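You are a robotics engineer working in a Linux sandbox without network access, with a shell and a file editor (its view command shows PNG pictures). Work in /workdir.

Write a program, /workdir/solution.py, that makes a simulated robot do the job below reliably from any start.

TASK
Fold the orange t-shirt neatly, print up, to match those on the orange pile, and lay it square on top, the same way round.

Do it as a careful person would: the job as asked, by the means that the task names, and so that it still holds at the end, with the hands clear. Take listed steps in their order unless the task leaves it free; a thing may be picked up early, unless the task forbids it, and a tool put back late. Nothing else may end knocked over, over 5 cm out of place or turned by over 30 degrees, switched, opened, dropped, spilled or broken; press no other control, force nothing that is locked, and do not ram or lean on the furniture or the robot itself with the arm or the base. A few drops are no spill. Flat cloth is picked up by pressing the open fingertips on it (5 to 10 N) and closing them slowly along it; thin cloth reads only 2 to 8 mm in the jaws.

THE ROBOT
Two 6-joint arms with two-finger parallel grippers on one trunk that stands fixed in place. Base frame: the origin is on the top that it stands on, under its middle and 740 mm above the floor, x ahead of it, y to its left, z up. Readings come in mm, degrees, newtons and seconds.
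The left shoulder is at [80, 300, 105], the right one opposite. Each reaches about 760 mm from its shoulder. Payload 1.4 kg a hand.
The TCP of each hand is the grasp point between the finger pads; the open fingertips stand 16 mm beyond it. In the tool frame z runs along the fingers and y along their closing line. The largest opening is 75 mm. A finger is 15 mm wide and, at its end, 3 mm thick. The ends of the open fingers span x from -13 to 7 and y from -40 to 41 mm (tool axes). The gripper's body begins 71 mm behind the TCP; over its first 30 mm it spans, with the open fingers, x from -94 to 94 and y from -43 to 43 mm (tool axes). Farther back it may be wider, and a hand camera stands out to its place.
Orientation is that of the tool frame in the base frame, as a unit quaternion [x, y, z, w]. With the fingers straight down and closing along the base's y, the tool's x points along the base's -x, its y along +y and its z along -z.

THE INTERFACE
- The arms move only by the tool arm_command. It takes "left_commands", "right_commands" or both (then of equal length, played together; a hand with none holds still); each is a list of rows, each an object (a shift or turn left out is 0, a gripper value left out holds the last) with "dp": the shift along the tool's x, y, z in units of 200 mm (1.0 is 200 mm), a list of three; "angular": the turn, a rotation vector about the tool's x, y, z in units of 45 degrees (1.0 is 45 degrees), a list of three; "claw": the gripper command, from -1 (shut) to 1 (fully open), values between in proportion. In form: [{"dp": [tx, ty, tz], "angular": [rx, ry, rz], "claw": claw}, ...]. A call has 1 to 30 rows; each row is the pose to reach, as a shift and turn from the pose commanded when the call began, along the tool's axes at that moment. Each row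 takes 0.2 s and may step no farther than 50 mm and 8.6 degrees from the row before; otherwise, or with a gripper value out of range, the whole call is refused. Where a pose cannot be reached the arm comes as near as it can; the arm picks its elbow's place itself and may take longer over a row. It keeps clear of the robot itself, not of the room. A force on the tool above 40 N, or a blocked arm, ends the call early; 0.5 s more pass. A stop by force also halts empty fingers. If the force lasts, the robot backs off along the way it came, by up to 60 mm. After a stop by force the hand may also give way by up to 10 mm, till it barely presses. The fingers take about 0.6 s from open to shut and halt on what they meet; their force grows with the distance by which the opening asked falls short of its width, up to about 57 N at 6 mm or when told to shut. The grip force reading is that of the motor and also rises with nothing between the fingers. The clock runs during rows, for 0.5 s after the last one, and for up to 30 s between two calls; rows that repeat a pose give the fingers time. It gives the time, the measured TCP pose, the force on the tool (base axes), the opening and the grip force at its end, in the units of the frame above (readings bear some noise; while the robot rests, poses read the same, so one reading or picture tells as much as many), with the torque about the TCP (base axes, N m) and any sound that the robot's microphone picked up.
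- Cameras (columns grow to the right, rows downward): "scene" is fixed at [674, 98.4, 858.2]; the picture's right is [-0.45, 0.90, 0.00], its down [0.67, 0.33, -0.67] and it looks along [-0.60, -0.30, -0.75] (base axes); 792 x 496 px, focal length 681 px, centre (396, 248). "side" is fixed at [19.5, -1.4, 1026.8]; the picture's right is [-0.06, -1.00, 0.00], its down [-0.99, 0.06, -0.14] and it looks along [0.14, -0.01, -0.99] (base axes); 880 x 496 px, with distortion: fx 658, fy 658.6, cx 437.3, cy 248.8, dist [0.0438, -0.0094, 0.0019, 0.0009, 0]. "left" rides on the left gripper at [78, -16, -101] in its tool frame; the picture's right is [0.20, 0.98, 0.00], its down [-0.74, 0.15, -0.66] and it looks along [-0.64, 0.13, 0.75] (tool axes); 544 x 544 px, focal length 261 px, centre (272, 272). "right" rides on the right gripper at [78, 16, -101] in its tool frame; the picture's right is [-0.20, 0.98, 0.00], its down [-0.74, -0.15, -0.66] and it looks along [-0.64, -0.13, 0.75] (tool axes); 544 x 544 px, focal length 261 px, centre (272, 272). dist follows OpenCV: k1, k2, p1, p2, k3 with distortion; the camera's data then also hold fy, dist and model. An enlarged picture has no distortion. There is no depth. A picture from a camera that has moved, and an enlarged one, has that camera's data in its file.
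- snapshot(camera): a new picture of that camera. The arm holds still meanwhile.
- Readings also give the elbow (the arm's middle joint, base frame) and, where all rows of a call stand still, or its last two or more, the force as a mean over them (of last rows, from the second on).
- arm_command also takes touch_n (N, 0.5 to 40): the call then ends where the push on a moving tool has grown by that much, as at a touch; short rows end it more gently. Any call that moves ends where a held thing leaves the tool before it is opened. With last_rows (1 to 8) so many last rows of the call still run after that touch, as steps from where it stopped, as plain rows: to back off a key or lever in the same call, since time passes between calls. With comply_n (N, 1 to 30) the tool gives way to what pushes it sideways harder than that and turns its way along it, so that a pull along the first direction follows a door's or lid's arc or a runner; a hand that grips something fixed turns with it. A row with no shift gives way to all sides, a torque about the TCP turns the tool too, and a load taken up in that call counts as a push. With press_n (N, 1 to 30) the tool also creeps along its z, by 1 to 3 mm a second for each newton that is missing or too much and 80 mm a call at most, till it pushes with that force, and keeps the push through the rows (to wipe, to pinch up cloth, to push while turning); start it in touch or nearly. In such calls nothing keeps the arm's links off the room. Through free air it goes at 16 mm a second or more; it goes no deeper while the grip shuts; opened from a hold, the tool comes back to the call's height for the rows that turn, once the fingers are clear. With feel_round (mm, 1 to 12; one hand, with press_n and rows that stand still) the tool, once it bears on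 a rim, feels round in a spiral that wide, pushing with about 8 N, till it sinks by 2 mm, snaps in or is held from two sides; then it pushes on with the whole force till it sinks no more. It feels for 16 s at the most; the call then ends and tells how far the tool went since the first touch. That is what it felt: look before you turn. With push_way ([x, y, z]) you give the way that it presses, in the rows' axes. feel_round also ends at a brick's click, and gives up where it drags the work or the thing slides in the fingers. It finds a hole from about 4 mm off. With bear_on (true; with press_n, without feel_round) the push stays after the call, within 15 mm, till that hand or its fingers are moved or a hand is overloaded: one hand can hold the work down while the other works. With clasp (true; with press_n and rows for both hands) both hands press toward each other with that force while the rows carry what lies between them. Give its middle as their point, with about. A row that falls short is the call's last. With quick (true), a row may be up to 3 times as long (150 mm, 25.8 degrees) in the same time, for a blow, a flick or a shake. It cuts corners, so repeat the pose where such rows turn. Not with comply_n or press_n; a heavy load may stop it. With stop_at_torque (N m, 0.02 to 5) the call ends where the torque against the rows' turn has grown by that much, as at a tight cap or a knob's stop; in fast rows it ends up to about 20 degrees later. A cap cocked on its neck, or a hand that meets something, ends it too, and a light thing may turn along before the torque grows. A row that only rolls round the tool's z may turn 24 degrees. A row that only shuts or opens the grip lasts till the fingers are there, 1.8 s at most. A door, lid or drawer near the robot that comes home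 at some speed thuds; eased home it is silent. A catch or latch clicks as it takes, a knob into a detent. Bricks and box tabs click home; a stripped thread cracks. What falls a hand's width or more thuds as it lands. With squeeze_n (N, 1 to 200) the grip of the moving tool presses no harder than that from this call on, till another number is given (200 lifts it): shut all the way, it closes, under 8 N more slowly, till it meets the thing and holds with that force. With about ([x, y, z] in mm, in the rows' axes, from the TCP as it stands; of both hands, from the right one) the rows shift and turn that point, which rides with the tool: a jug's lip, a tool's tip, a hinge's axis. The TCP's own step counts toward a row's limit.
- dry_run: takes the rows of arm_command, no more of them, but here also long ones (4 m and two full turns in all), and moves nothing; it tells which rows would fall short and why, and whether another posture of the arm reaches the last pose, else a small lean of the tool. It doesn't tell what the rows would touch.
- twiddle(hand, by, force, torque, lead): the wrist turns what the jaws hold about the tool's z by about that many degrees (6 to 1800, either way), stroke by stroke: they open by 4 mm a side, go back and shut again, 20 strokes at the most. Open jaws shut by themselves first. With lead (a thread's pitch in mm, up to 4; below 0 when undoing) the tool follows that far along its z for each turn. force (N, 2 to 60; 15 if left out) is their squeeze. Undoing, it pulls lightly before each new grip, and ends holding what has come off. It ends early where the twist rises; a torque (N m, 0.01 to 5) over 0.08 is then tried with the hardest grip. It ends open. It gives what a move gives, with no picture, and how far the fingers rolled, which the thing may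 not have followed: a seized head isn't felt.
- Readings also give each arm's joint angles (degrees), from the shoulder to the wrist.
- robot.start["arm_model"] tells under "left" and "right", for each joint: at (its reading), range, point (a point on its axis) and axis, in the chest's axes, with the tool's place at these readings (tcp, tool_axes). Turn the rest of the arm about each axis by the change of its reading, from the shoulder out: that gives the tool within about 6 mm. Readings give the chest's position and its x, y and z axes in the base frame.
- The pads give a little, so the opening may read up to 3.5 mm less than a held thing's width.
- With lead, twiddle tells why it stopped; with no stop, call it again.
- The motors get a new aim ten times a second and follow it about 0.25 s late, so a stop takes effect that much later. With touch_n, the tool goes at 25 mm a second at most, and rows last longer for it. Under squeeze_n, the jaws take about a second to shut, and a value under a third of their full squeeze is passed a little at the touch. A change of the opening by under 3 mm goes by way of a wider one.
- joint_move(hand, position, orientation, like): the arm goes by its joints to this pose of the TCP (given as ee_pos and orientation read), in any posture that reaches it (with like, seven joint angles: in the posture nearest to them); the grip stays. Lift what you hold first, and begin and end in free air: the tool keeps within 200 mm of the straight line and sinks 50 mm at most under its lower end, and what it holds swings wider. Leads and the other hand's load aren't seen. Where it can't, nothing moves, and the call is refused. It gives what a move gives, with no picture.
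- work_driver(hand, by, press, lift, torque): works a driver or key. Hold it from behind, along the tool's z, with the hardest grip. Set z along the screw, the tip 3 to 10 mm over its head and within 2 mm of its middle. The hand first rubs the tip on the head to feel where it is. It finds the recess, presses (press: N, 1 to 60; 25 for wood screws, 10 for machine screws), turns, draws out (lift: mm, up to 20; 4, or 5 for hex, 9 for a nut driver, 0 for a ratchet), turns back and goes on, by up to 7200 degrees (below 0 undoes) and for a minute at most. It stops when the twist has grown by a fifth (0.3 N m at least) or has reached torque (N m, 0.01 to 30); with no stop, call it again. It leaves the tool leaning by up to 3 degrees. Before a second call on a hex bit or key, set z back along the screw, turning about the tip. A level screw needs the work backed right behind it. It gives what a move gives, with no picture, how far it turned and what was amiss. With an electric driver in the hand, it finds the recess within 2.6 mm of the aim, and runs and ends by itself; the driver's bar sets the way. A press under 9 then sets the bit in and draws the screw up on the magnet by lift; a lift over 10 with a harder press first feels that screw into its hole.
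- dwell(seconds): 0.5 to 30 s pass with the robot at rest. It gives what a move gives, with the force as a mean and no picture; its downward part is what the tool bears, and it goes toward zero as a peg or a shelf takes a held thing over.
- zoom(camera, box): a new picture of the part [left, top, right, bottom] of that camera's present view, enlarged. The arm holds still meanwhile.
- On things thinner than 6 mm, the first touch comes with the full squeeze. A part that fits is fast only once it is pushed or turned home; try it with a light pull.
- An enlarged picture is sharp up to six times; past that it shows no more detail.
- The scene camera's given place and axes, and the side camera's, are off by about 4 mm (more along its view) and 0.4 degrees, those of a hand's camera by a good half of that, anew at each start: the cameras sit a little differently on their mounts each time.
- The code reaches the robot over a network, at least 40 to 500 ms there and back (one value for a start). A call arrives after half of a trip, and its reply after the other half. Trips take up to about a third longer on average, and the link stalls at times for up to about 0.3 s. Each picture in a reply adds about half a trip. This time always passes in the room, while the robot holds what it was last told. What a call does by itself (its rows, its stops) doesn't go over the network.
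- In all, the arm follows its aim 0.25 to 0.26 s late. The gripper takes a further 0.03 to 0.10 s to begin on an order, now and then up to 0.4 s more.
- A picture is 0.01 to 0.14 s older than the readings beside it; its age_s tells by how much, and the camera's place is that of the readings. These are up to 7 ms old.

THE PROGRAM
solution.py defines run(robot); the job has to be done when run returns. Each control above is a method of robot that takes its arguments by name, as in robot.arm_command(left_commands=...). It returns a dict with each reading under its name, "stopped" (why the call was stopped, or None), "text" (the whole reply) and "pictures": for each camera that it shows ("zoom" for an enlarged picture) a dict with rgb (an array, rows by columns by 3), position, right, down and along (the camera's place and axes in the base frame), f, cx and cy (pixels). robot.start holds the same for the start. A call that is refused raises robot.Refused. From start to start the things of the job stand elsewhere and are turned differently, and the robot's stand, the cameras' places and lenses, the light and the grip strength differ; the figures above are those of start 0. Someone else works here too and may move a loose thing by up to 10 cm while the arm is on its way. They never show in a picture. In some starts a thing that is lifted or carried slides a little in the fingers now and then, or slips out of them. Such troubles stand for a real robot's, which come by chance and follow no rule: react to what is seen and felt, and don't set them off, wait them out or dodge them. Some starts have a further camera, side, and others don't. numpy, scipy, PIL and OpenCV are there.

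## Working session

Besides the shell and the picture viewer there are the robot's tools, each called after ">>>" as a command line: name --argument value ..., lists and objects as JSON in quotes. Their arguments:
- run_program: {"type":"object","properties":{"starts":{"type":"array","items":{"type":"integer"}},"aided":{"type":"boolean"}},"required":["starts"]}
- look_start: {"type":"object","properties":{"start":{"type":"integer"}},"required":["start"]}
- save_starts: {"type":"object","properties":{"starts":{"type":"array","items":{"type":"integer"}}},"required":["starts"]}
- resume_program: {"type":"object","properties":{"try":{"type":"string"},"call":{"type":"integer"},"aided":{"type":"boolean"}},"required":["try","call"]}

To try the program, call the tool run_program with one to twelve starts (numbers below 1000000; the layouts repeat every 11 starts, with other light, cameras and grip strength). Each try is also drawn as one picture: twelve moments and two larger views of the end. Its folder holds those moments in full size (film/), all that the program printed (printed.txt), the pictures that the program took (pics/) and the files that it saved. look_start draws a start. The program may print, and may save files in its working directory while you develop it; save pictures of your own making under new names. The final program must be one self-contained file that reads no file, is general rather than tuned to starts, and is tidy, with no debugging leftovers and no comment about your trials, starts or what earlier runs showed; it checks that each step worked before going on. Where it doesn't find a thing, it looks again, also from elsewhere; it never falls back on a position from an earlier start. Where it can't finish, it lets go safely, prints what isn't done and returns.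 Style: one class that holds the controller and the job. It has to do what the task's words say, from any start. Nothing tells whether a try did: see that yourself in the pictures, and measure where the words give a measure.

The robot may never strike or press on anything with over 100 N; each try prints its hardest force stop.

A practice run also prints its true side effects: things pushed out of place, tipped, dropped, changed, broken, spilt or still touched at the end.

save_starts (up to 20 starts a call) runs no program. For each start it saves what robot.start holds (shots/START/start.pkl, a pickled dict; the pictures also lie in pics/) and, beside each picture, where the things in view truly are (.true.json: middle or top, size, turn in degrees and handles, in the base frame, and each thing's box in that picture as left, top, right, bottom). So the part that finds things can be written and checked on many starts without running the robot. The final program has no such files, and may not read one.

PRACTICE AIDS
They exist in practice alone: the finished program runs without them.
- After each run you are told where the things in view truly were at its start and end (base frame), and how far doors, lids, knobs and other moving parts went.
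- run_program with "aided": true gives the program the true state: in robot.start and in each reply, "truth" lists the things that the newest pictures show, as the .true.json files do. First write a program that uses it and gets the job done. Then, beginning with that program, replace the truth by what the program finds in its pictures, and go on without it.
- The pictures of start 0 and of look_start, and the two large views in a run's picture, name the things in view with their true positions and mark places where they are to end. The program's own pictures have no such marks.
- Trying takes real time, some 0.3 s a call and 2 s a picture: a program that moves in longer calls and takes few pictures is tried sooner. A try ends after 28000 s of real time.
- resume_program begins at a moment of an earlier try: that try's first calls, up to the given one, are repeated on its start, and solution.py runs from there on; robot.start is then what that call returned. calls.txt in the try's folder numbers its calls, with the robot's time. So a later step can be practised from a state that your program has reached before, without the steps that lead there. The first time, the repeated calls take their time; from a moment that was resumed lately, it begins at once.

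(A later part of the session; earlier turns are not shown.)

```bash
cd /workdir; ls; ls src dev; wc -l src/*; cat src/a_head.py src/b_motion.py
```

```text
dev
pics
runs
shots
solution.py
src
start0
v
dev:
base0.py
base1.py
base2.py
e3.py
hi.py
kin.py
m.py
mock.py
util.py
vis1.py

src:
a_head.py
b_motion.py
c_vision.py
d_job.py
z_dev.py
  115 src/a_head.py
  200 src/b_motion.py
  197 src/c_vision.py
  318 src/d_job.py
   73 src/z_dev.py
  903 total
"""Fold the orange t-shirt like those on its pile and lay it square on top.

Lengths are in mm and angles in degrees, in the robot's base frame.
"""
from itertools import product

import cv2
import numpy as np
from scipy import ndimage, optimize
from scipy.spatial.distance import cdist
from scipy.spatial.transform import Rotation, Slerp

HANDS = ('left', 'right')
SIDE = {'left': 1, 'right': -1}
OTHER = {'left': 'right', 'right': 'left'}
BASE = {hand: np.array([60., 300 * SIDE[hand], 105]) for hand in HANDS}
UP = np.array([0., 0, 1])
UPPER_ARM, FOREARM, WRIST, ELBOW_BEND = 264.1, 252.2, 74.2, 13.75
JOINT_LOW = np.array([-145, -84, 44, -85, -85, -115])
JOINT_HIGH = np.array([145, 114, 171, 85, 85, 115])
JAW = 45

# The top view: a map of the table with x upward and y to the left.
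CELL = 2.
MAP_X, MAP_Y = np.meshgrid(np.arange(680, -200, -CELL), np.arange(860, -860, -CELL), indexing='ij')

# Half the shirt's pattern, as (across from its middle, down from the top of the collar).
COLLAR, SHOULDER, SLEEVE_TIP, CUFF, ARMPIT, HEM = map(np.array, (
    (52., 0), (148., 45), (260., 135), (199., 218), (166., 196), (166., 474)))
PATTERN = np.array([(0, 13), (30, 10), COLLAR, (60, 12), SHOULDER, (206, 85),
                    SLEEVE_TIP, CUFF, ARMPIT, HEM, (0, HEM[1])])
FOLDED_WIDTH, FOLDED_LENGTH = 215., 244.


def wrap(angle, period=360):
    return (angle + period / 2) % period - period / 2


def unit(vector):
    return vector / max(np.linalg.norm(vector), 1e-9)


def heading(vector):
    return np.degrees(np.arctan2(vector[..., 1], vector[..., 0]))


def towards(angle):
    return np.stack([np.cos(np.radians(angle)), np.sin(np.radians(angle))], -1)


def resample(line, step):
    """Points at even steps along a polyline."""
    along = np.r_[0, np.cumsum(np.linalg.norm(np.diff(line, axis=0), axis=1))]
    at = np.arange(0, along[-1], step)
    return np.stack([np.interp(at, along, line[:, k]) for k in range(line.shape[1])], 1)


def tool_axes(yaw, lean):
    """Tool frames: fingers down, back of the hand to `yaw`, then tipped towards the vector `lean`."""
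    yaw, lean = np.radians(yaw), np.radians(lean)
    tip = Rotation.from_rotvec(np.c_[lean[:, 1], -lean[:, 0], 0 * yaw])
    return (tip * Rotation.from_rotvec(yaw[:, None] * UP)).as_matrix() @ np.diag([-1., 1, -1])


def solve_arm(hand, at, axes):
    """For tool poses: whether the joints allow each, and balls (x, y, z, radius) that cover the arm."""
    def dot(a, b):
        return (a * b).sum(-1)

    def on_tool(*point):
        return at + axes @ np.array(point, float)

    wrist = on_tool(-44, 0, -166)
    swing = heading(wrist - BASE[hand])
    out = np.c_[towards(swing), 0 * swing]
    across = np.cross(UP, out)
    fingers = axes[:, :, 2]
    pitch = np.arctan2(dot(fingers, out), -fingers[:, 2])
    front = out * np.cos(pitch)[:, None] + UP * np.sin(pitch)[:, None]
    knuckle = wrist + WRIST * np.cross(front, across)
    shoulder = BASE[hand] + 20 * out
    far, high = dot(knuckle - shoulder, out), (knuckle - shoulder)[:, 2]
    cosine = (far ** 2 + high ** 2 - UPPER_ARM ** 2 - FOREARM ** 2) / (2 * UPPER_ARM * FOREARM)
    bend = np.arccos(np.clip(cosine, -1, 1))
    lift = np.arctan2(far, high) - np.arctan2(FOREARM * np.sin(bend), UPPER_ARM + FOREARM * np.cos(bend))
    roll = np.arctan2(dot(np.cross(-front, axes[:, :, 0]), fingers), dot(-front, axes[:, :, 0]))
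    joints = np.c_[swing, np.degrees(lift), np.degrees(bend) + ELBOW_BEND,
                   wrap(180 - np.degrees(pitch + lift + bend) - ELBOW_BEND),
                   np.degrees(np.arcsin(np.clip(dot(fingers, across), -1, 1))), np.degrees(roll)]
    allowed = ((joints > JOINT_LOW) & (joints < JOINT_HIGH)).all(1)
    elbow = shoulder + UPPER_ARM * (out * np.sin(lift)[:, None] + UP * np.cos(lift)[:, None])
    parts = [(shoulder, elbow, 5, 42), (elbow, knuckle, 6, 42), (wrist, wrist + 75 * front, 2, 35),
             (wrist, on_tool(-44, 0, -105), 2, 36),
             (on_tool(-75, -28, -80), on_tool(-75, 28, -80), 2, 22),
             (on_tool(-10, -28, -65), on_tool(-10, 28, -65), 2, 22),
             (on_tool(25, 0, -110), on_tool(80, -16 * SIDE[hand], -101), 2, 20),
             (on_tool(-12, 0, -25), on_tool(-3, 0, 5), 2, 18)]
    balls = [np.c_[a + (b - a) * k, np.full(len(at), radius)]
             for a, b, count, radius in parts for k in np.linspace(0, 1, count)]
    return allowed, np.stack(balls, 1)


class ShirtFolder:
    """The arms' controller, the cameras' reading and the job."""

    def __init__(self, robot):
        self.robot = robot
        self.state = robot.start
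        self.cameras = [name for name in ('side', 'scene') if name in robot.start['pictures']]
        self.sent = {hand: self.pose(hand) for hand in HANDS}
        self.aim = {hand: np.r_[self.pose(hand)[0], 0, 0, 0, 75] for hand in HANDS}
        self.wall = self.edge = 540.
        self.rest_joints = {}
        self.cloth_side = {}

    # ------------------------------------------------------------------ moving

    def pose(self, hand):
        return (np.array(self.state[hand + '_ee_pos'], float),
                Rotation.from_quat(self.state[hand + '_orientation']).as_matrix())

    def free(self, hand, at, axes):
        """Which tool poses are in reach and clear of the wall, the camera pole and the arm's own foot."""
        allowed, balls = solve_arm(hand, at, axes)
        x, y, z, radius = np.moveaxis(balls, -1, 0)
        foot = np.hypot(x - BASE[hand][0], y - BASE[hand][1]) - radius
        return (allowed & ((x + radius).max(1) < self.wall - 14) & ((np.hypot(x, y) - radius).min(1) > 32)
                & (foot[:, -8:].min(1) > 52))

    def postures(self, hand, aims):
        """Tool frames for aims (x, y, z, yaw, lean x, lean y, jaw), each tipped no more than it must be."""
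        tips = np.r_[np.arange(0, 130, 1.5), np.arange(-1.5, -40, -1.5)]
        every = np.repeat(aims, len(tips), 0)
        lean = every[:, 4:6] + np.tile(tips, len(aims))[:, None] * towards(heading(every - np.r_[BASE[hand], 0, 0, 0, 0]))
        axes = tool_axes(every[:, 3], lean)
        good = self.free(hand, every[:, :3], axes).reshape(len(aims), -1)
        if not good.any(1).all():
            raise RuntimeError(f'the {hand} hand cannot reach {np.round(aims[np.argmin(good.any(1))])}')
        least = np.argmin(np.where(good, np.abs(tips), np.inf), 1)
        return axes.reshape(len(aims), -1, 3, 3)[np.arange(len(aims)), least]

    def plan(self, legs, step=48, turn=8.3):
        """Poses, row by row, for straight legs. A leg gives each hand its new at, yaw, lean or jaw."""
        hands = [hand for hand in HANDS if any(hand in leg for leg in legs)]
        aim = {hand: self.aim[hand] for hand in hands}
        path = {hand: [(*self.sent[hand], 0)] for hand in hands}
        knots = np.linspace(0, 1, 13)
        for leg in legs:
            lines, cost = {}, np.zeros(len(knots) - 1)
            for hand in hands:
                goal, end = leg.get(hand, {}), aim[hand].copy()
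                end[:3] = goal.get('at', end[:3] + goal.get('by', 0))
                end[3] = goal.get('yaw', end[3])
                end[4:6] = goal.get('lean', end[4:6])
                end[6] = goal.get('jaw', end[6])
                aims = aim[hand] + knots[:, None] * (end - aim[hand])
                frames = Rotation.from_matrix(self.postures(hand, aims))
                offset = (Rotation.from_matrix(path[hand][-1][1]) * frames[0].inv()).as_rotvec()
                frames = Rotation.from_rotvec((1 - knots)[:, None] * offset) * frames
                cost = np.maximum(cost, np.degrees((frames[:-1].inv() * frames[1:]).magnitude()) / turn)
                cost = np.maximum(cost, np.linalg.norm(aims[1, :3] - aims[0, :3]) / leg.get('step', step))
                lines[hand] = aim[hand], end, Slerp(knots, frames)
                aim[hand] = end
            spent = np.r_[0, np.cumsum(cost + 1e-6)]
            count = max(int(np.ceil(spent[-1] - 1e-3)), leg.get('rows', 1))
            for share in np.interp(np.arange(1, count + 1) / count * spent[-1], spent, knots):
                for hand, (begin, end, frames) in lines.items():
                    now = begin + share * (end - begin)
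                    path[hand].append((now[:3], frames(share).as_matrix(), now[6] if leg.get('slowly') else end[6]))
        return {hand: rows[1:] for hand, rows in path.items()}, aim

    def commands(self, path):
        """Poses as rows relative to the poses last commanded."""
        rows = {}
        for hand, poses in path.items():
            at, axes = self.sent[hand]
            rows[hand + '_commands'] = [
                {'dp': (axes.T @ (to - at) / 200).tolist(),
                 'angular': (np.degrees(Rotation.from_matrix(axes.T @ frame).as_rotvec()) / 45).tolist(),
                 'claw': float(jaw / 37.5 - 1)} for to, frame, jaw in poses]
        return rows

    def move(self, *legs, quick=False):
        """Play the legs; raises RuntimeError where the arms did not get to the end."""
        path, aim = self.plan(legs, 140, 25) if quick else self.plan(legs)
        for first in range(0, len(next(iter(path.values()))), 30):
            part = {hand: poses[first:first + 30] for hand, poses in path.items()}
            self.state = self.robot.arm_command(**self.commands(part), **({'quick': True} if quick else {}))
            self.sent.update({hand: poses[-1][:2] for hand, poses in part.items()})
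            lag = max(np.linalg.norm(self.pose(hand)[0] - self.sent[hand][0]) for hand in part)
            if self.state['stopped'] or 'out of reach' in self.state['text'] or lag > 60:
                self.adopt_readings()
                raise RuntimeError(f"a move ended early ({self.state['stopped'] or 'it fell short'})")
        self.aim.update(aim)

    def adopt_readings(self):
        """Take the measured poses for the commanded ones, as after a stop."""
        for hand in HANDS:
            at, axes = self.sent[hand] = self.pose(hand)
            yaw = self.outward(hand, at)
            self.aim[hand] = np.r_[at, yaw, 0, 0, self.aim[hand][6]]

    def passable(self, *legs):
        """Whether the arms could play these legs without meeting each other."""
        try:
            path, _ = self.plan(legs)
        except RuntimeError:
            return False
        rows = len(next(iter(path.values())))
        some = np.unique(np.linspace(0, rows - 1, 30).round().astype(int))
        reply = self.robot.dry_run(**self.commands({hand: [poses[k] for k in some] for hand, poses in path.items()}))
        return 'short' not in reply['text']

    @staticmethod
    def outward(hand, at):
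        return heading(np.asarray(at[:2]) - BASE[hand][:2])

    def resting(self, hand):
        """A place from where the arm hides little of the table."""
        at = [320, 345 * SIDE[hand], 360]
        return {'at': at, 'yaw': self.outward(hand, at), 'lean': 0, 'jaw': JAW}

    def release(self, hands=HANDS):
        """Open the fingers, draw them up out of the cloth and go to rest."""
        self.move({**{hand: {'by': UP, 'jaw': JAW} for hand in hands}, 'rows': 3},
                  {hand: {'by': 80 * UP} for hand in hands},
                  {hand: self.resting(hand) for hand in hands})

    def recover(self):
        """Set down what is held, open both hands and bring them to rest by their joints."""
        holding = [hand for hand in HANDS if self.aim[hand][6] < 10 and self.aim[hand][2] > 150]
        down = {hand: {'at': [300, 140 * SIDE[hand], 130], 'yaw': -35 * SIDE[hand], 'lean': 0} for hand in holding}
        for legs in ([down] if down else [], [{**{hand: {'jaw': JAW} for hand in HANDS}, 'rows': 3}],
                     [{hand: {'by': max(200 - self.aim[hand][2], 0) * UP} for hand in HANDS}]):
            try:
                if legs:
                    self.move(*legs)
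            except RuntimeError:
                pass
        for hand in sorted(HANDS, key=lambda h: -SIDE[h] * self.aim[h][1]):
            rest = self.resting(hand)
            aim = np.r_[rest['at'], rest['yaw'], 0, 0, JAW]
            axes = self.postures(hand, aim[None])[0]
            self.state = self.robot.joint_move(hand=hand, position=rest['at'], like=self.rest_joints[hand],
                                               orientation=Rotation.from_matrix(axes).as_quat().tolist())
            self.aim[hand], self.sent[hand] = aim, (aim[:3], axes)

    # ---------------------------------------------------------------- pinching

    def pinch_pose(self, hand, spot, inward, height=0, play=25, fits=None):
        """The best way to set both fingertips at `spot`, closing across the direction `inward`.

        Gives its cost and the hand's goal, or None where there is no way.
        """
        back, skew, tip = (grid.ravel() for grid in np.meshgrid(
            [180, 0], np.arange(-60, 61, 5.), np.arange(-25, 41, 2.5), indexing='ij'))
        outward = self.outward(hand, spot)
        yaw = outward + wrap(inward + back + skew - outward)
        lean = tip[:, None] * towards(yaw)
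        axes = tool_axes(yaw, lean)
        at = np.r_[spot, 0] - 16 * axes[:, :, 2] * [1, 1, 0]
        good = np.ones(len(yaw), bool)
        for z in (5, 85):
            good &= self.free(hand, at + (height + z) * UP, axes)
        good &= np.abs(yaw - outward) < 140
        if fits:
            good &= fits(yaw)
        if not good.any():
            return None
        cost = np.where(good, (skew / play) ** 2 + np.abs(tip) / 30 + (back == 0) * .6, np.inf)
        k = np.argmin(cost)
        return cost[k], {'at': at[k] + (height + 70) * UP, 'yaw': yaw[k], 'lean': lean[k], 'jaw': JAW,
                         'cloth side': wrap(inward - yaw[k])}

    def approach(self, goals):
        """Legs that bring open hands from above to their goals."""
        return ({hand: {**goal, 'at': goal['at'] + 70 * UP} for hand, goal in goals.items()}, goals)

    def pinch(self, goals, height=0, lift=45 * UP):
        """Press the open fingertips on the cloth, close them slowly along it and lift a little."""
        self.move(*self.approach(goals))
        spots, depths = {}, {}
        for hand, goal in goals.items():
            spots[hand] = np.r_[goal['at'][:2] - .7 * (self.pose(hand)[0] - self.sent[hand][0])[:2], height + 20]
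            depths[hand] = (np.sum((spots[hand] - BASE[hand])[:2] ** 2) + 230 ** 2) / 1e4
            self.cloth_side[hand] = goal['cloth side']

        def pressed(rise, **goal):
            return {hand: {'at': at + (rise - depths[hand]) * UP, **goal} for hand, at in spots.items()}

        self.move({hand: {'at': at + 8 * UP} for hand, at in spots.items()},
                  {**pressed(2), 'step': 15}, pressed(1.6),
                  {**pressed(.6, jaw=0), 'rows': 5, 'slowly': True}, {**pressed(0), 'rows': 3},
                  {hand: {'at': at + 5 * UP} for hand, at in spots.items()},
                  {**{hand: {'at': at + lift} for hand, at in spots.items()}, 'step': 30})
        return all(self.holds(hand) for hand in goals)

    def holds(self, hand):
        return self.aim[hand][6] < 10 and self.state[hand + '_grip_width'] > .8

    def pinch_options(self, first, second):
        """Ways for the two hands to pinch two (spot, inward) grips, best first: (goals, the first's hand)."""
        options = []
        for hand in HANDS:
            found = {hand: self.pinch_pose(hand, *first), OTHER[hand]: self.pinch_pose(OTHER[hand], *second)}
            if None in found.values():
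                continue
            goals = {h: goal for h, (_, goal) in found.items()}
            left, right = (solve_arm(h, goals[h]['at'][None], tool_axes(
                np.array([goals[h]['yaw']]), goals[h]['lean'][None]))[1][0] for h in HANDS)
            gap = (cdist(left[:, :3], right[:, :3]) - left[:, 3:] - right[:, 3]).min()
            if gap > 10:
                options.append((sum(cost for cost, _ in found.values()) + 30 / gap, goals, hand))
        return [option[1:] for option in sorted(options, key=lambda option: option[0])]
```

```bash
cd /workdir; cat src/c_vision.py
```

```text
    # ----------------------------------------------------------------- looking

    @staticmethod
    def project(picture, points):
        """Column, row and depth of base-frame points in a picture."""
        ray = points - np.asarray(picture['position'])
        depth = ray @ np.asarray(picture['along'])
        x, y = (ray @ np.asarray(picture[axis]) / np.maximum(depth, 1) for axis in ('right', 'down'))
        if picture.get('dist') is not None:
            k1, k2, p1, p2, k3 = picture['dist']
            r = np.minimum(x * x + y * y, 3)
            gain = 1 + k1 * r + k2 * r ** 2 + k3 * r ** 3
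            x, y = (x * gain + 2 * p1 * x * y + p2 * (r + 2 * x * x),
                    y * gain + p1 * (r + 2 * y * y) + 2 * p2 * x * y)
        return picture['cx'] + picture['f'] * x, picture['cy'] + picture.get('fy', picture['f']) * y, depth

    @staticmethod
    def orange(rgb):
        shade = np.log(cv2.GaussianBlur(rgb.astype('f4'), (0, 0), .7) + 4)
        return (shade[..., 0] - shade[..., 1] > .33) & (shade[..., 1] - shade[..., 2] > .3)

    def top_view(self, picture, height):
        """A picture laid on the map at a height: what is orange, what is in sight, and its colours."""
        rgb = np.ascontiguousarray(picture['rgb'])
        arms = [solve_arm(hand, *(part[None] for part in self.pose(hand)))[1][0] for hand in HANDS]
        posts = [np.c_[np.linspace([x, y, 0], [x, y, top], 40), np.full(40, radius)]
                 for x, y, top, radius in ((0, 0, 950, 18), (60, 300, 105, 36), (60, -300, 105, 36))]
        balls = np.vstack(arms + posts)
        hidden = np.zeros(rgb.shape[:2], 'u1')
        for column, row, depth, radius in zip(*self.project(picture, balls[:, :3]), balls[:, 3]):
            if depth > 60 and max(abs(column), abs(row)) < 5000:
                cv2.circle(hidden, (int(column), int(row)), int((radius + 14) * picture['f'] / depth), 1, -1)
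        cloth = self.orange(rgb)
        column, row, depth = self.project(picture, np.dstack([MAP_X, MAP_Y, np.full_like(MAP_X, height)]))

        def onto_map(image):
            return cv2.remap(image, column.astype('f4') - .5, row.astype('f4') - .5, cv2.INTER_LINEAR)

        seen = (onto_map(((hidden == 0) | cloth).astype('f4')) > .9) & (depth > 0)
        return (onto_map(cloth.astype('f4')) > .5) & seen, seen, onto_map(rgb)

    def snapshot(self, camera):
        return self.robot.snapshot(camera=camera)['pictures'][camera]

    def look(self, height=5):
        """The shirt as the fixed cameras see it: its mask, outline, print, and where the table is in sight."""
        cloth, seen = np.zeros((2,) + MAP_X.shape, bool)
        rgb = np.zeros(MAP_X.shape + (3,), 'u1')
        for camera in self.cameras:
            orange, visible, colours = self.top_view(self.snapshot(camera), height)
            new = visible & ~seen
            cloth[new], rgb[new] = orange[new], colours[new]
            seen |= visible
        cloth &= np.abs(MAP_Y) < 360
        labels, count = ndimage.label(ndimage.binary_fill_holes(ndimage.binary_closing(cloth, iterations=2)))
        if not count:
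            raise RuntimeError('the shirt is not in sight')
        mask = labels == 1 + np.argmax(np.bincount(labels.ravel())[1:])
        border = max(cv2.findContours(mask.astype('u1'), cv2.RETR_EXTERNAL, cv2.CHAIN_APPROX_NONE)[0], key=len)[:, 0]
        border = np.c_[MAP_X[border[:, 1], 0], MAP_Y[0, border[:, 0]]]
        outline = resample(ndimage.gaussian_filter1d(border, 1.2, axis=0, mode='wrap'), 4)
        printed = ndimage.binary_erosion(mask, iterations=4) & ~cloth & seen & (rgb[..., 2] > 1.8 * np.median(rgb[cloth][:, 2]))
        return {'mask': mask, 'seen': seen, 'rgb': rgb, 'outline': outline, 'print': printed,
                'points': np.c_[MAP_X[mask], MAP_Y[mask]]}

    def survey_table(self):
        """Find how far the table goes, and whether a wall or a drop ends it."""
        found = []
        for camera in self.cameras:
            orange, seen, rgb = self.top_view(self.snapshot(camera), 0)
            shade = np.ma.array(np.log(rgb.mean(2) + 4), mask=orange | ~seen | (np.abs(MAP_Y) > 300))
            change = np.abs(shade[:-4] - shade[2:-2]) + np.abs(shade[4:] - shade[2:-2])
            strength = np.ma.median(change, 1).filled(0) * (change.count(1) > 40) * (MAP_X[2:-2, 0] > 380)
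            row = np.argmax(strength) + 2
            if strength.max() > .09 and row > 6:
                beyond, before = np.ma.median(shade[max(row - 20, 0):row - 3]), np.ma.median(shade[row + 30:row + 50])
                found.append((MAP_X[row, 0], bool(beyond - before < -.5)))
        if found:
            self.edge, drop = found[0]
            self.wall = np.inf if drop else self.edge

    @staticmethod
    def sample(image, points, order=1):
        """Values of a map at table points."""
        cells = [(MAP_X[0, 0] - points[..., 0]) / CELL, (MAP_Y[0, 0] - points[..., 1]) / CELL]
        return ndimage.map_coordinates(image.astype('f4'), cells, order=order, mode='nearest')

    @staticmethod
    def match(outline, shape, usable):
        """Where a piece of the pattern fits the outline best: (error, index, direction, its placing)."""
        chain = resample(shape, 4)
        centre = chain.mean(0)
        best = (np.inf,)
        for direction in (1, -1):
            index = (np.arange(len(outline))[:, None] + direction * np.arange(len(chain))) % len(outline)
            pieces = outline[index] @ [1, 1j]
            middle = pieces.mean(1, keepdims=True)
            flip = np.array([1, 1j * direction])
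            model = (chain - centre) @ flip
            turn = np.exp(1j * np.angle((pieces - middle) @ model.conj()))[:, None]
            error = np.sqrt(np.mean(np.abs(pieces - middle - turn * model) ** 2, 1))
            error += 1e3 * (1 - usable[index].mean(1))
            k = np.argmin(error)
            if error[k] < best[0]:
                best = error[k], index[k], direction, (middle[k, 0], turn[k, 0], flip)
        middle, turn, flip = best[3]

        def place(point):
            z = middle + turn * ((point - centre) @ flip)
            return np.array([z.real, z.imag])

        return best[0], best[1], best[2], place

    @staticmethod
    def bends(outline, span=6):
        """How sharply the outline turns at each point; corners are positive, notches negative."""
        ahead, behind = np.roll(outline, -span, 0) - outline, outline - np.roll(outline, span, 0)
        return wrap(heading(ahead) - heading(behind))

    def corner_near(self, view, spot, within=30):
        """The sharpest corner of the outline near a spot, or the spot itself."""
        outline = view['outline']
        distance = np.linalg.norm(outline - spot, axis=1)
        score = np.where(distance < within, self.bends(outline) - distance / 2, -np.inf)
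        return outline[np.argmax(score)] if score.max() > 25 else spot

    def grip_at(self, view, tip, depth=18):
        """A grip on a tip of the cloth: (spot, direction into the cloth), kept on the table and off the wall."""
        points = view['points']
        distance = np.linalg.norm(points - tip, axis=1)
        inward = unit(points[distance < distance.min() + 45].mean(0) - tip)
        spot = tip + depth * inward
        spot[0] = min(spot[0], self.edge - 12, self.wall - 56)
        return spot, heading(inward)

    def find_sleeve(self, view):
        """A sleeve that lies free on the far side: its tip, and the hem corner that its side leads to (or None)."""
        outline, best = view['outline'], (7.5, None)
        for opening, underarm, splay in product((1, .8, .62), (1, .4), (60, 90, 120)):
            cuff = SLEEVE_TIP + opening * (CUFF - SLEEVE_TIP)
            armpit = cuff + underarm * (ARMPIT - CUFF)
            shape = np.array([(SHOULDER + PATTERN[5]) / 2, PATTERN[5], SLEEVE_TIP, cuff, armpit,
                              armpit + 55 * towards(splay)])
            error, index, direction, place = self.match(outline, shape, outline[:, 0] > 190)
            error += (1 - opening) * 2 + (1 - underarm) * 2 + abs(splay - 90) / 50
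            if error < best[0]:
                best = error, index[-1], direction, place(SLEEVE_TIP), place(armpit)
        if best[1] is None:
            return None
        _, last, direction, tip, armpit = best
        bends, corner = self.bends(outline), None
        side = (last + direction * np.arange(75)) % len(outline)
        sharp = [k for k in side if bends[k] > 50 and bends[k] == bends[np.arange(k - 5, k + 6) % len(outline)].max()]
        if sharp and 225 < np.linalg.norm(outline[sharp[0]] - armpit) < 315:
            corner = outline[sharp[0]]
        return self.corner_near(view, tip), corner

    def find_hem(self, view):
        """Both hem corners, where the hem lies free at its full length."""
        best = (np.inf,)
        for half in (HEM[0], HEM[0] - 12):
            shape = np.array([[half, 360], [half, HEM[1]], [-half, HEM[1]], [-half, 360]])
            error, _, _, place = self.match(view['outline'], shape, view['outline'][:, 0] > 190)
            if error < best[0]:
                best = error, place(shape[1]), place(shape[2])
        return [self.corner_near(view, corner) for corner in best[1:]] if best[0] < 13 else None

    @staticmethod
    def on_table(lie, points):
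        """Pattern points on the table, for a shirt with its collar at lie[:2], turned by lie[2], hem to side lie[3]."""
        points = np.asarray(points, float)
        across = towards(-lie[2] * lie[3])
        down = lie[3] * np.array([-across[1], across[0]])
        return lie[:2] + points[..., :1] * across + points[..., 1:] * down

    def fit_pattern(self, view, guess):
        """Fit the pattern's far side and ends to the shirt: its lie, and the misfit of the body and of the sleeve."""
        rim = resample(np.vstack([[(-80, 22), (-60, 12), (-52, 0), (-30, 10)], PATTERN, [(-70, HEM[1])]]), 6)
        mask = view['mask']
        distance = CELL * (ndimage.distance_transform_edt(~mask) - ndimage.distance_transform_edt(mask))
        clear = ndimage.binary_erosion(view['seen'], iterations=4) & (MAP_X < self.edge - 8)
        sleeve = (rim[:, 0] > 150) & (rim[:, 1] < 235)
        lie = np.array(guess, float)
        for scale in (25, 10, 5):
            used = self.sample(clear, self.on_table(lie, rim), 0) > 0

            def misfit(place):
                points = self.on_table(np.r_[place, lie[3]], rim[used])
                return self.sample(distance, points) * np.where(sleeve[used], .4, 1)

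            if used.sum() < 60:
                return lie, np.inf, np.inf
            lie[:3] = optimize.least_squares(misfit, lie[:3], loss='cauchy', f_scale=scale,
                                             x_scale=[1, 1, .2], diff_step=None).x
        error = np.abs(self.sample(distance, self.on_table(lie, rim)))
        return lie, np.percentile(error[used & ~sleeve], 97), np.percentile(np.r_[0, error[used & sleeve]], 90)
```

```bash
cd /workdir; cat src/d_job.py
```

```text
    # ------------------------------------------------------- spreading the shirt

    def pinch_one(self, view, tip, hands=HANDS):
        """Pinch a tip with the hand that suits it best; gives that hand, or None after a miss."""
        grip = self.grip_at(view, tip)
        options = [(found[0] - SIDE[hand] * tip[1] / 100, hand, found[1])
                   for hand in hands for found in [self.pinch_pose(hand, *grip)] if found]
        for _, hand, goal in sorted(options, key=lambda option: option[0]):
            if self.passable(*self.approach({hand: goal})):
                if self.pinch({hand: goal}):
                    return hand
                self.release([hand])
                break
        return None

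    def pinch_two(self, first, second, **options):
        """Pinch two grips; gives the hand on the first, or None with both hands free again."""
        for goals, hand in self.pinch_options(first, second):
            if self.passable(*self.approach(goals)):
                if self.pinch(goals, **options):
                    return hand
                self.release()
                break
        return None

    def draw_out(self, hand):
        """Let the shirt hang from one hand, then trail it across the table."""
        def to(x, y, z):
            at = [x, SIDE[hand] * y, z]
            return {hand: {'at': at, 'yaw': self.outward(hand, at), 'lean': 0}}

        self.move(to(290, 50, 350), to(290, -30, 600))
        self.move(to(290, -30, 490), to(290, -30, 610), to(290, -30, 490), to(290, -30, 600), quick=True)
        self.move(to(270, -170, 540), to(310, 290, 60))

    def take_ends(self, view, tip):
        """Take the shirt by a tip and by the end that then hangs lowest; gives how far apart they are."""
        hand = self.pinch_one(view, tip)
        for again in (True, True, False):
            if not hand:
                return None
            self.draw_out(hand)
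            for _ in range(2):
                view = self.look()
                distance = np.linalg.norm(view['points'] - self.pose(hand)[0][:2], axis=1)
                other = self.pinch_one(view, view['points'][np.argmax(distance)], [OTHER[hand]])
                if other:
                    break
            if other and (distance.max() > 400 or not again and distance.max() > 250):
                return distance.max()
            self.release([hand])
            hand = other
        self.release()
        return None

    def gather(self, places, yaws):
        """Legs that raise two hands, which hold the shirt, to places side by side."""
        return ({hand: {'at': np.r_[.7 * self.aim[hand][:2] + .3 * places[hand][:2], 250], 'lean': 0} for hand in HANDS},
                {hand: {'at': places[hand], 'yaw': yaws[hand]} for hand in HANDS})

    def shake(self):
        """Swing the hanging shirt to and fro so that its layers fall apart."""
        self.move(*({hand: {'by': [x, 0, 0]} for hand in HANDS} for x in (-80, 110, -110, 80)), quick=True)

    def lay_across(self, span):
        """Pull the held edge taut, shake the shirt out and lay it down towards the robot."""
        def both(x, z):
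            return {hand: {'at': np.array([x, SIDE[hand] * span / 2, z])} for hand in HANDS}

        self.move(*self.gather({hand: goal['at'] for hand, goal in both(400, 540).items()},
                               {hand: 0 for hand in HANDS}))
        while True:
            reached = self.pose('left')[0][1] - self.pose('right')[0][1]
            if span - reached > 20 or span > 620:
                break
            span += 45
            self.move(both(400, 540))
        span = reached + 8
        self.shake()
        far = min(self.edge - 15, self.wall - 60, 500)
        near = 185 + max(span - 400, 0) / 8
        self.move(both(far, 470), both(far, 370), both(near, max(370 - far + near, 50)), both(near, 50))
        self.release()
        return {hand: np.array([near, SIDE[hand] * span / 2]) for hand in HANDS}

    def lay_by_side(self, hem_hand):
        """Lay down the shirt, held by a sleeve and a hem corner, till only the near flap hangs; gives its lie."""
        far = self.wall - 42 if self.wall < np.inf else self.edge + 20
        lie = np.array([0, -255 * SIDE[hem_hand], np.clip((555 - far) / 8, 0, 10), SIDE[hem_hand]])
        lie[0] = far - self.on_table(lie, SLEEVE_TIP)[0]
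        held = self.side_grips(hem_hand, -1)

        def above(across, rise):
            return {hand: {'at': np.r_[self.on_table(lie, [across, b + np.sign(b - 300) * 7]),
                                       SLEEVE_TIP[0] - a + rise]} for hand, (a, b) in held.items()}

        yaws = {hand: np.clip(wrap(180 + 45 * SIDE[hand] * (hand == hem_hand) - self.cloth_side[hand]), -45, 45)
                for hand in HANDS}
        start = SLEEVE_TIP[0] - 10
        self.move(*self.gather({hand: goal['at'] for hand, goal in above(390 - lie[0], 70).items()}, yaws))
        self.shake()
        legs = [{**above(start, 70), 'step': 35}, above(start, 25), {}, {}]
        for hand, (a, b) in held.items():
            line = -self.half_width(b)
            stop = line + 10 + max(0, (185 if hand == hem_hand else 150) - self.on_table(lie, [line + 10, b])[0])
            legs[2][hand] = above(stop, stop - start + 20)[hand]
            legs[3][hand] = above(stop, line - start + 10)[hand]
        self.move(*legs)
        return lie

    @staticmethod
    def side_grips(hem_hand, side):
        """Where in the pattern the hands hold one side of the shirt."""
        return {hem_hand: (HEM - [14, 14]) * [side, 1], OTHER[hem_hand]: (SLEEVE_TIP - [19, 0]) * [side, 1]}

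    @staticmethod
    def half_width(down):
        """Half the folded width; a little less at the hem, so that the lower half stays hidden."""
        return FOLDED_WIDTH / 2 - 7 * down / HEM[1]

    def far_side(self, view, lie):
        """Grips on the far hem corner and the far sleeve's tip."""
        return [self.grip_at(view, self.corner_near(view, self.on_table(lie, corner))) for corner in (HEM, SLEEVE_TIP)]

    def finish_flap(self, lie, held, lean=0):
        """From above the fold line, bring the held points to their mirror images and let go."""
        self.move({**{hand: {'at': np.r_[self.on_table(lie, [2 * np.sign(a) * self.half_width(b) - a, b]), 40],
                             'lean': [lean, 0]} for hand, (a, b) in held.items()}, 'step': 30})
        self.release()

    def spread(self):
        """Get the shirt flat on its front, with the near side folded in; gives its lie."""
        lie = ends = None
        for attempt in range(self.ROUNDS):
            view = self.look()
            grips, tip = self.choose_grips(view, lie, ends, attempt)
            lie = ends = hem_hand = None
            for pair in grips:
                hem_hand = hem_hand or self.pinch_two(*pair)
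            if hem_hand:
                guess = self.lay_by_side(hem_hand)
                view = self.look()
                lie, body, sleeve = self.fit_pattern(view, guess)
                self.finish_flap(lie if body < 25 else guess, self.side_grips(hem_hand, -1))
                if body < 13 and sleeve < 25 and view['print'].sum() < 60:
                    return lie
            elif (span := self.take_ends(self.look() if grips else view, tip)):
                ends = self.lay_across(span)
        raise RuntimeError('the shirt would not lie flat')

    def choose_grips(self, view, lie, ends, attempt):
        """Pairs of grips (hem corner, sleeve tip of the same side), and a tip to lift the shirt by instead."""
        sleeve = self.find_sleeve(view) if attempt else None
        tip = sleeve[0] if sleeve else view['points'][np.argmax(view['points'] @ towards(70 * np.sin(2.4 * attempt)))]
        if lie is not None:
            lie, body, misfit = self.fit_pattern(view, lie)
            if body < 24 and misfit < 35:
                return [self.far_side(view, lie)], tip
        hem = self.find_hem(view) if ends else None
        if hem and np.linalg.norm(ends['left'] - ends['right']) > 450:
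            pairs = []
            for hand in HANDS:
                corner = max(hem, key=lambda point: SIDE[hand] * point[1])
                end = view['points'][np.argmax(view['points'] @ [-.3, SIDE[hand]])]
                pairs.append((self.grip_at(view, corner), self.grip_at(view, end, 22)))
            return pairs, tip
        if sleeve and sleeve[1] is not None:
            return [(self.grip_at(view, sleeve[1]), self.grip_at(view, sleeve[0]))], tip
        return [], tip

    # ----------------------------------------------------------------- folding

    def in_pattern(self, lie, points):
        """Table points as (across, down) of a shirt that lies so."""
        origin = self.on_table(lie, [0, 0])
        return (points - origin) @ (self.on_table(lie, np.eye(2)) - origin).T

    def fold_far_side(self, lie):
        """Fold the far side and its sleeve in over the back."""
        for _ in range(3):
            view = self.look()
            lie = self.fit_pattern(view, lie)[0]
            grips = self.far_side(view, lie)
            hem_hand = self.pinch_two(*grips, lift=np.array([-18, 0, 25]))
            if hem_hand:
                break
        else:
            raise RuntimeError('the far side could not be pinched')
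        held = {hand: self.in_pattern(lie, spot) for hand, (spot, _) in zip((hem_hand, OTHER[hem_hand]), grips)}
        self.move({**{hand: {'at': np.r_[self.on_table(lie, [self.half_width(b), b]), a - self.half_width(b) + 20]}
                      for hand, (a, b) in held.items()}, 'step': 30})
        self.finish_flap(lie, held, lean=30)
        return lie

    def measure_strip(self, view, lie):
        """The folded strip: its lie, and per slice along it the places of its near and far edges."""
        lie = np.array(lie)
        for _ in range(2):
            across, down = self.in_pattern(lie, view['points']).T
            top, bottom = np.percentile(down, [.2, 99])
            levels = np.arange(top + 55, bottom - 15, 10)
            edges = np.array([[side(across[np.abs(down - level) < 3]) for side in (np.min, np.max)] for level in levels])
            slope, middle = np.polyfit(levels - top, edges.mean(1), 1)
            lie[:2] = self.on_table(lie, [middle, top])
            lie[2] += np.degrees(np.arctan(slope))
        return lie, bottom - top + 4, edges - edges.mean()

    def fold_in_half(self, lie):
        """Bring the hem over onto the shoulders."""
        for _ in range(3):
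            view = self.look(10)
            lie, length, edges = self.measure_strip(view, lie)
            grips = [self.grip_at(view, self.corner_near(view, self.on_table(lie, [edge, length])), 24)
                     for edge in edges[-1]]
            near_hand = self.pinch_two(*grips, lift=np.r_[0, -25 * lie[3], 30])
            if near_hand:
                break
        else:
            raise RuntimeError('the hem could not be pinched')
        held = {hand: self.in_pattern(lie, spot) for hand, (spot, _) in zip((near_hand, OTHER[near_hand]), grips)}
        line = FOLDED_LENGTH - 6
        legs = []
        for along, rise in ((.5, .6), (0, .88), (-.55, .55), (-1, .1)):
            leg = {'step': 40}
            for hand, (a, b) in held.items():
                at = np.r_[self.on_table(lie, [a, line + along * (b - line)]), 25 + rise * (b - line)]
                outward = self.outward(hand, at)
                leg[hand] = {'at': at, 'yaw': outward + np.clip(wrap(self.aim[hand][3] - outward), -40, 40),
                             'lean': (45 * rise if hand == near_hand else 0) * towards(outward)}
            legs.append(leg)
        self.move(*legs)
        self.release()
        return lie

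    # --------------------------------------------------------------- the pile

    def upright_lean(self, hand, at, yaw):
        """The least lean along the closing line that lets the hand be here, so that what hangs from it stays level."""
        tips = np.array(sorted(np.arange(-55, 56, 2.), key=abs))
        lean = tips[:, None] * towards(yaw + 90)
        good = self.free(hand, np.tile(at, (len(tips), 1)), tool_axes(np.full(len(tips), yaw), lean))
        return lean[np.argmax(good)]

    def measure_packet(self, view, lie):
        """The middle of the folded edge, the direction to the collar from there, the width and the length."""
        centre, size, angle = cv2.minAreaRect(view['points'].astype('f4'))
        expected = heading(self.on_table(lie, [0, -1]) - lie[:2])
        collar = expected + wrap(angle - expected, 90)
        along, across = (view['points'] @ towards(collar + turn) for turn in (0, 90))
        middle = np.abs(across - np.median(across)) < 25
        edge = along[middle].min() * towards(collar) + (across.min() + across.max()) / 2 * towards(collar + 90)
        return edge, collar, np.ptp(across), along.max() - along[middle].min()

    def carry(self, lie, centre, collar, top):
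        """Pinch the packet's folded edge, let it hang, and lay it print up on the pile."""
        hand = 'left' if centre[1] > 0 else 'right'
        target = centre - FOLDED_LENGTH / 2 * towards(collar)
        hang = FOLDED_LENGTH - 14
        touch = np.r_[target + (hang + 12) * towards(collar), top + hang + 8]
        end = np.r_[target + 14 * towards(collar), top + 34]
        for _ in range(3):
            edge, lying, _, _ = self.measure_packet(self.look(12), lie)
            turn = collar - lying + 180

            def fits(yaw):
                return np.all([np.abs(wrap(yaw + turn - self.outward(hand, at))) < 100 for at in (touch, end)], 0)

            found = self.pinch_pose(hand, edge + 14 * towards(lying), lying + 90, play=6, fits=fits)
            if not found:
                raise RuntimeError('the packet cannot be turned to suit the pile')
            if self.pinch({hand: found[1]}, lift=np.r_[20 * towards(lying), 35]):
                break
            self.release([hand])
        else:
            raise RuntimeError('the packet could not be pinched')
        first = self.aim[hand][3]
        last = self.outward(hand, touch) + wrap(first + turn - self.outward(hand, touch))
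        lifted = np.r_[edge + 130 * towards(lying), touch[2] + 15]
        swing = (self.outward(hand, lifted) + self.outward(hand, touch)) / 2
        stops = [(np.r_[edge + 90 * towards(lying), 140], first), (lifted, first),
                 (np.r_[BASE[hand][:2] + 340 * towards(swing), lifted[2]], (first + last) / 2),
                 (touch + 15 * UP, last), (touch, last), ((touch + end) / 2, last), (end, last)]
        legs = [{hand: {'at': at, 'yaw': yaw, 'lean': self.upright_lean(hand, at, yaw)}, 'step': 30} for at, yaw in stops]
        self.move(*legs[:4])
        self.move(*legs[4:])
        self.move({hand: {'by': UP, 'jaw': 30}, 'rows': 3}, {hand: {'by': 80 * UP}})
        return hand

    def viewpoint(self, hand, centre, radius=185):
        """A goal from which the hand's camera sees all of a disc, as nearly from above as may be."""
        picture = self.robot.start['pictures'][hand]
        at, axes = (np.array(self.robot.start[hand + '_ee_pos']),
                    Rotation.from_quat(self.robot.start[hand + '_orientation']).as_matrix())
        mount = axes.T @ (picture['position'] - at)
        optics = axes.T @ np.array([picture[axis] for axis in ('right', 'down', 'along')]).T
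        swing, reach, z, roll, tip, nod = (grid.ravel() for grid in np.meshgrid(
            self.outward(hand, centre) + np.arange(-45, 46, 15), np.arange(220, 421, 50), np.arange(220, 381, 40),
            np.arange(-100, 101, 25), np.arange(15, 56, 10), (0, -15, -30)))
        at = np.c_[BASE[hand][:2] + reach[:, None] * towards(swing), z]
        yaw = swing + roll
        lean = tip[:, None] * towards(swing) + nod[:, None] * towards(yaw)
        axes = tool_axes(yaw, lean)
        rim = np.c_[centre + radius * towards(np.arange(0, 360, 30)), np.full(12, 30)]
        eye = at + axes @ mount
        ray = (rim - eye[:, None]) @ (axes @ optics)
        column, row = (ray[..., k] / np.maximum(ray[..., 2], 1) * picture['f'] for k in (0, 1))
        outside = np.maximum.reduce([np.abs(column) - picture['cx'] + 15, -row - picture['cy'] + 15, row + 15]).max(1)
        cost = 5 * np.maximum(outside, 0) + np.linalg.norm(eye[:, :2] - centre, axis=1) + .3 * z
        k = np.argmin(np.where(self.free(hand, at, axes), cost, np.inf))
        return {'at': at[k], 'yaw': yaw[k], 'lean': lean[k], 'jaw': 75}

    ROUNDS = 7

    def run(self):
        self.move({hand: self.resting(hand) for hand in HANDS})
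        self.rest_joints = {hand: self.state[hand + '_joint angles'] for hand in HANDS}
        self.survey_table()
        self.job()
```

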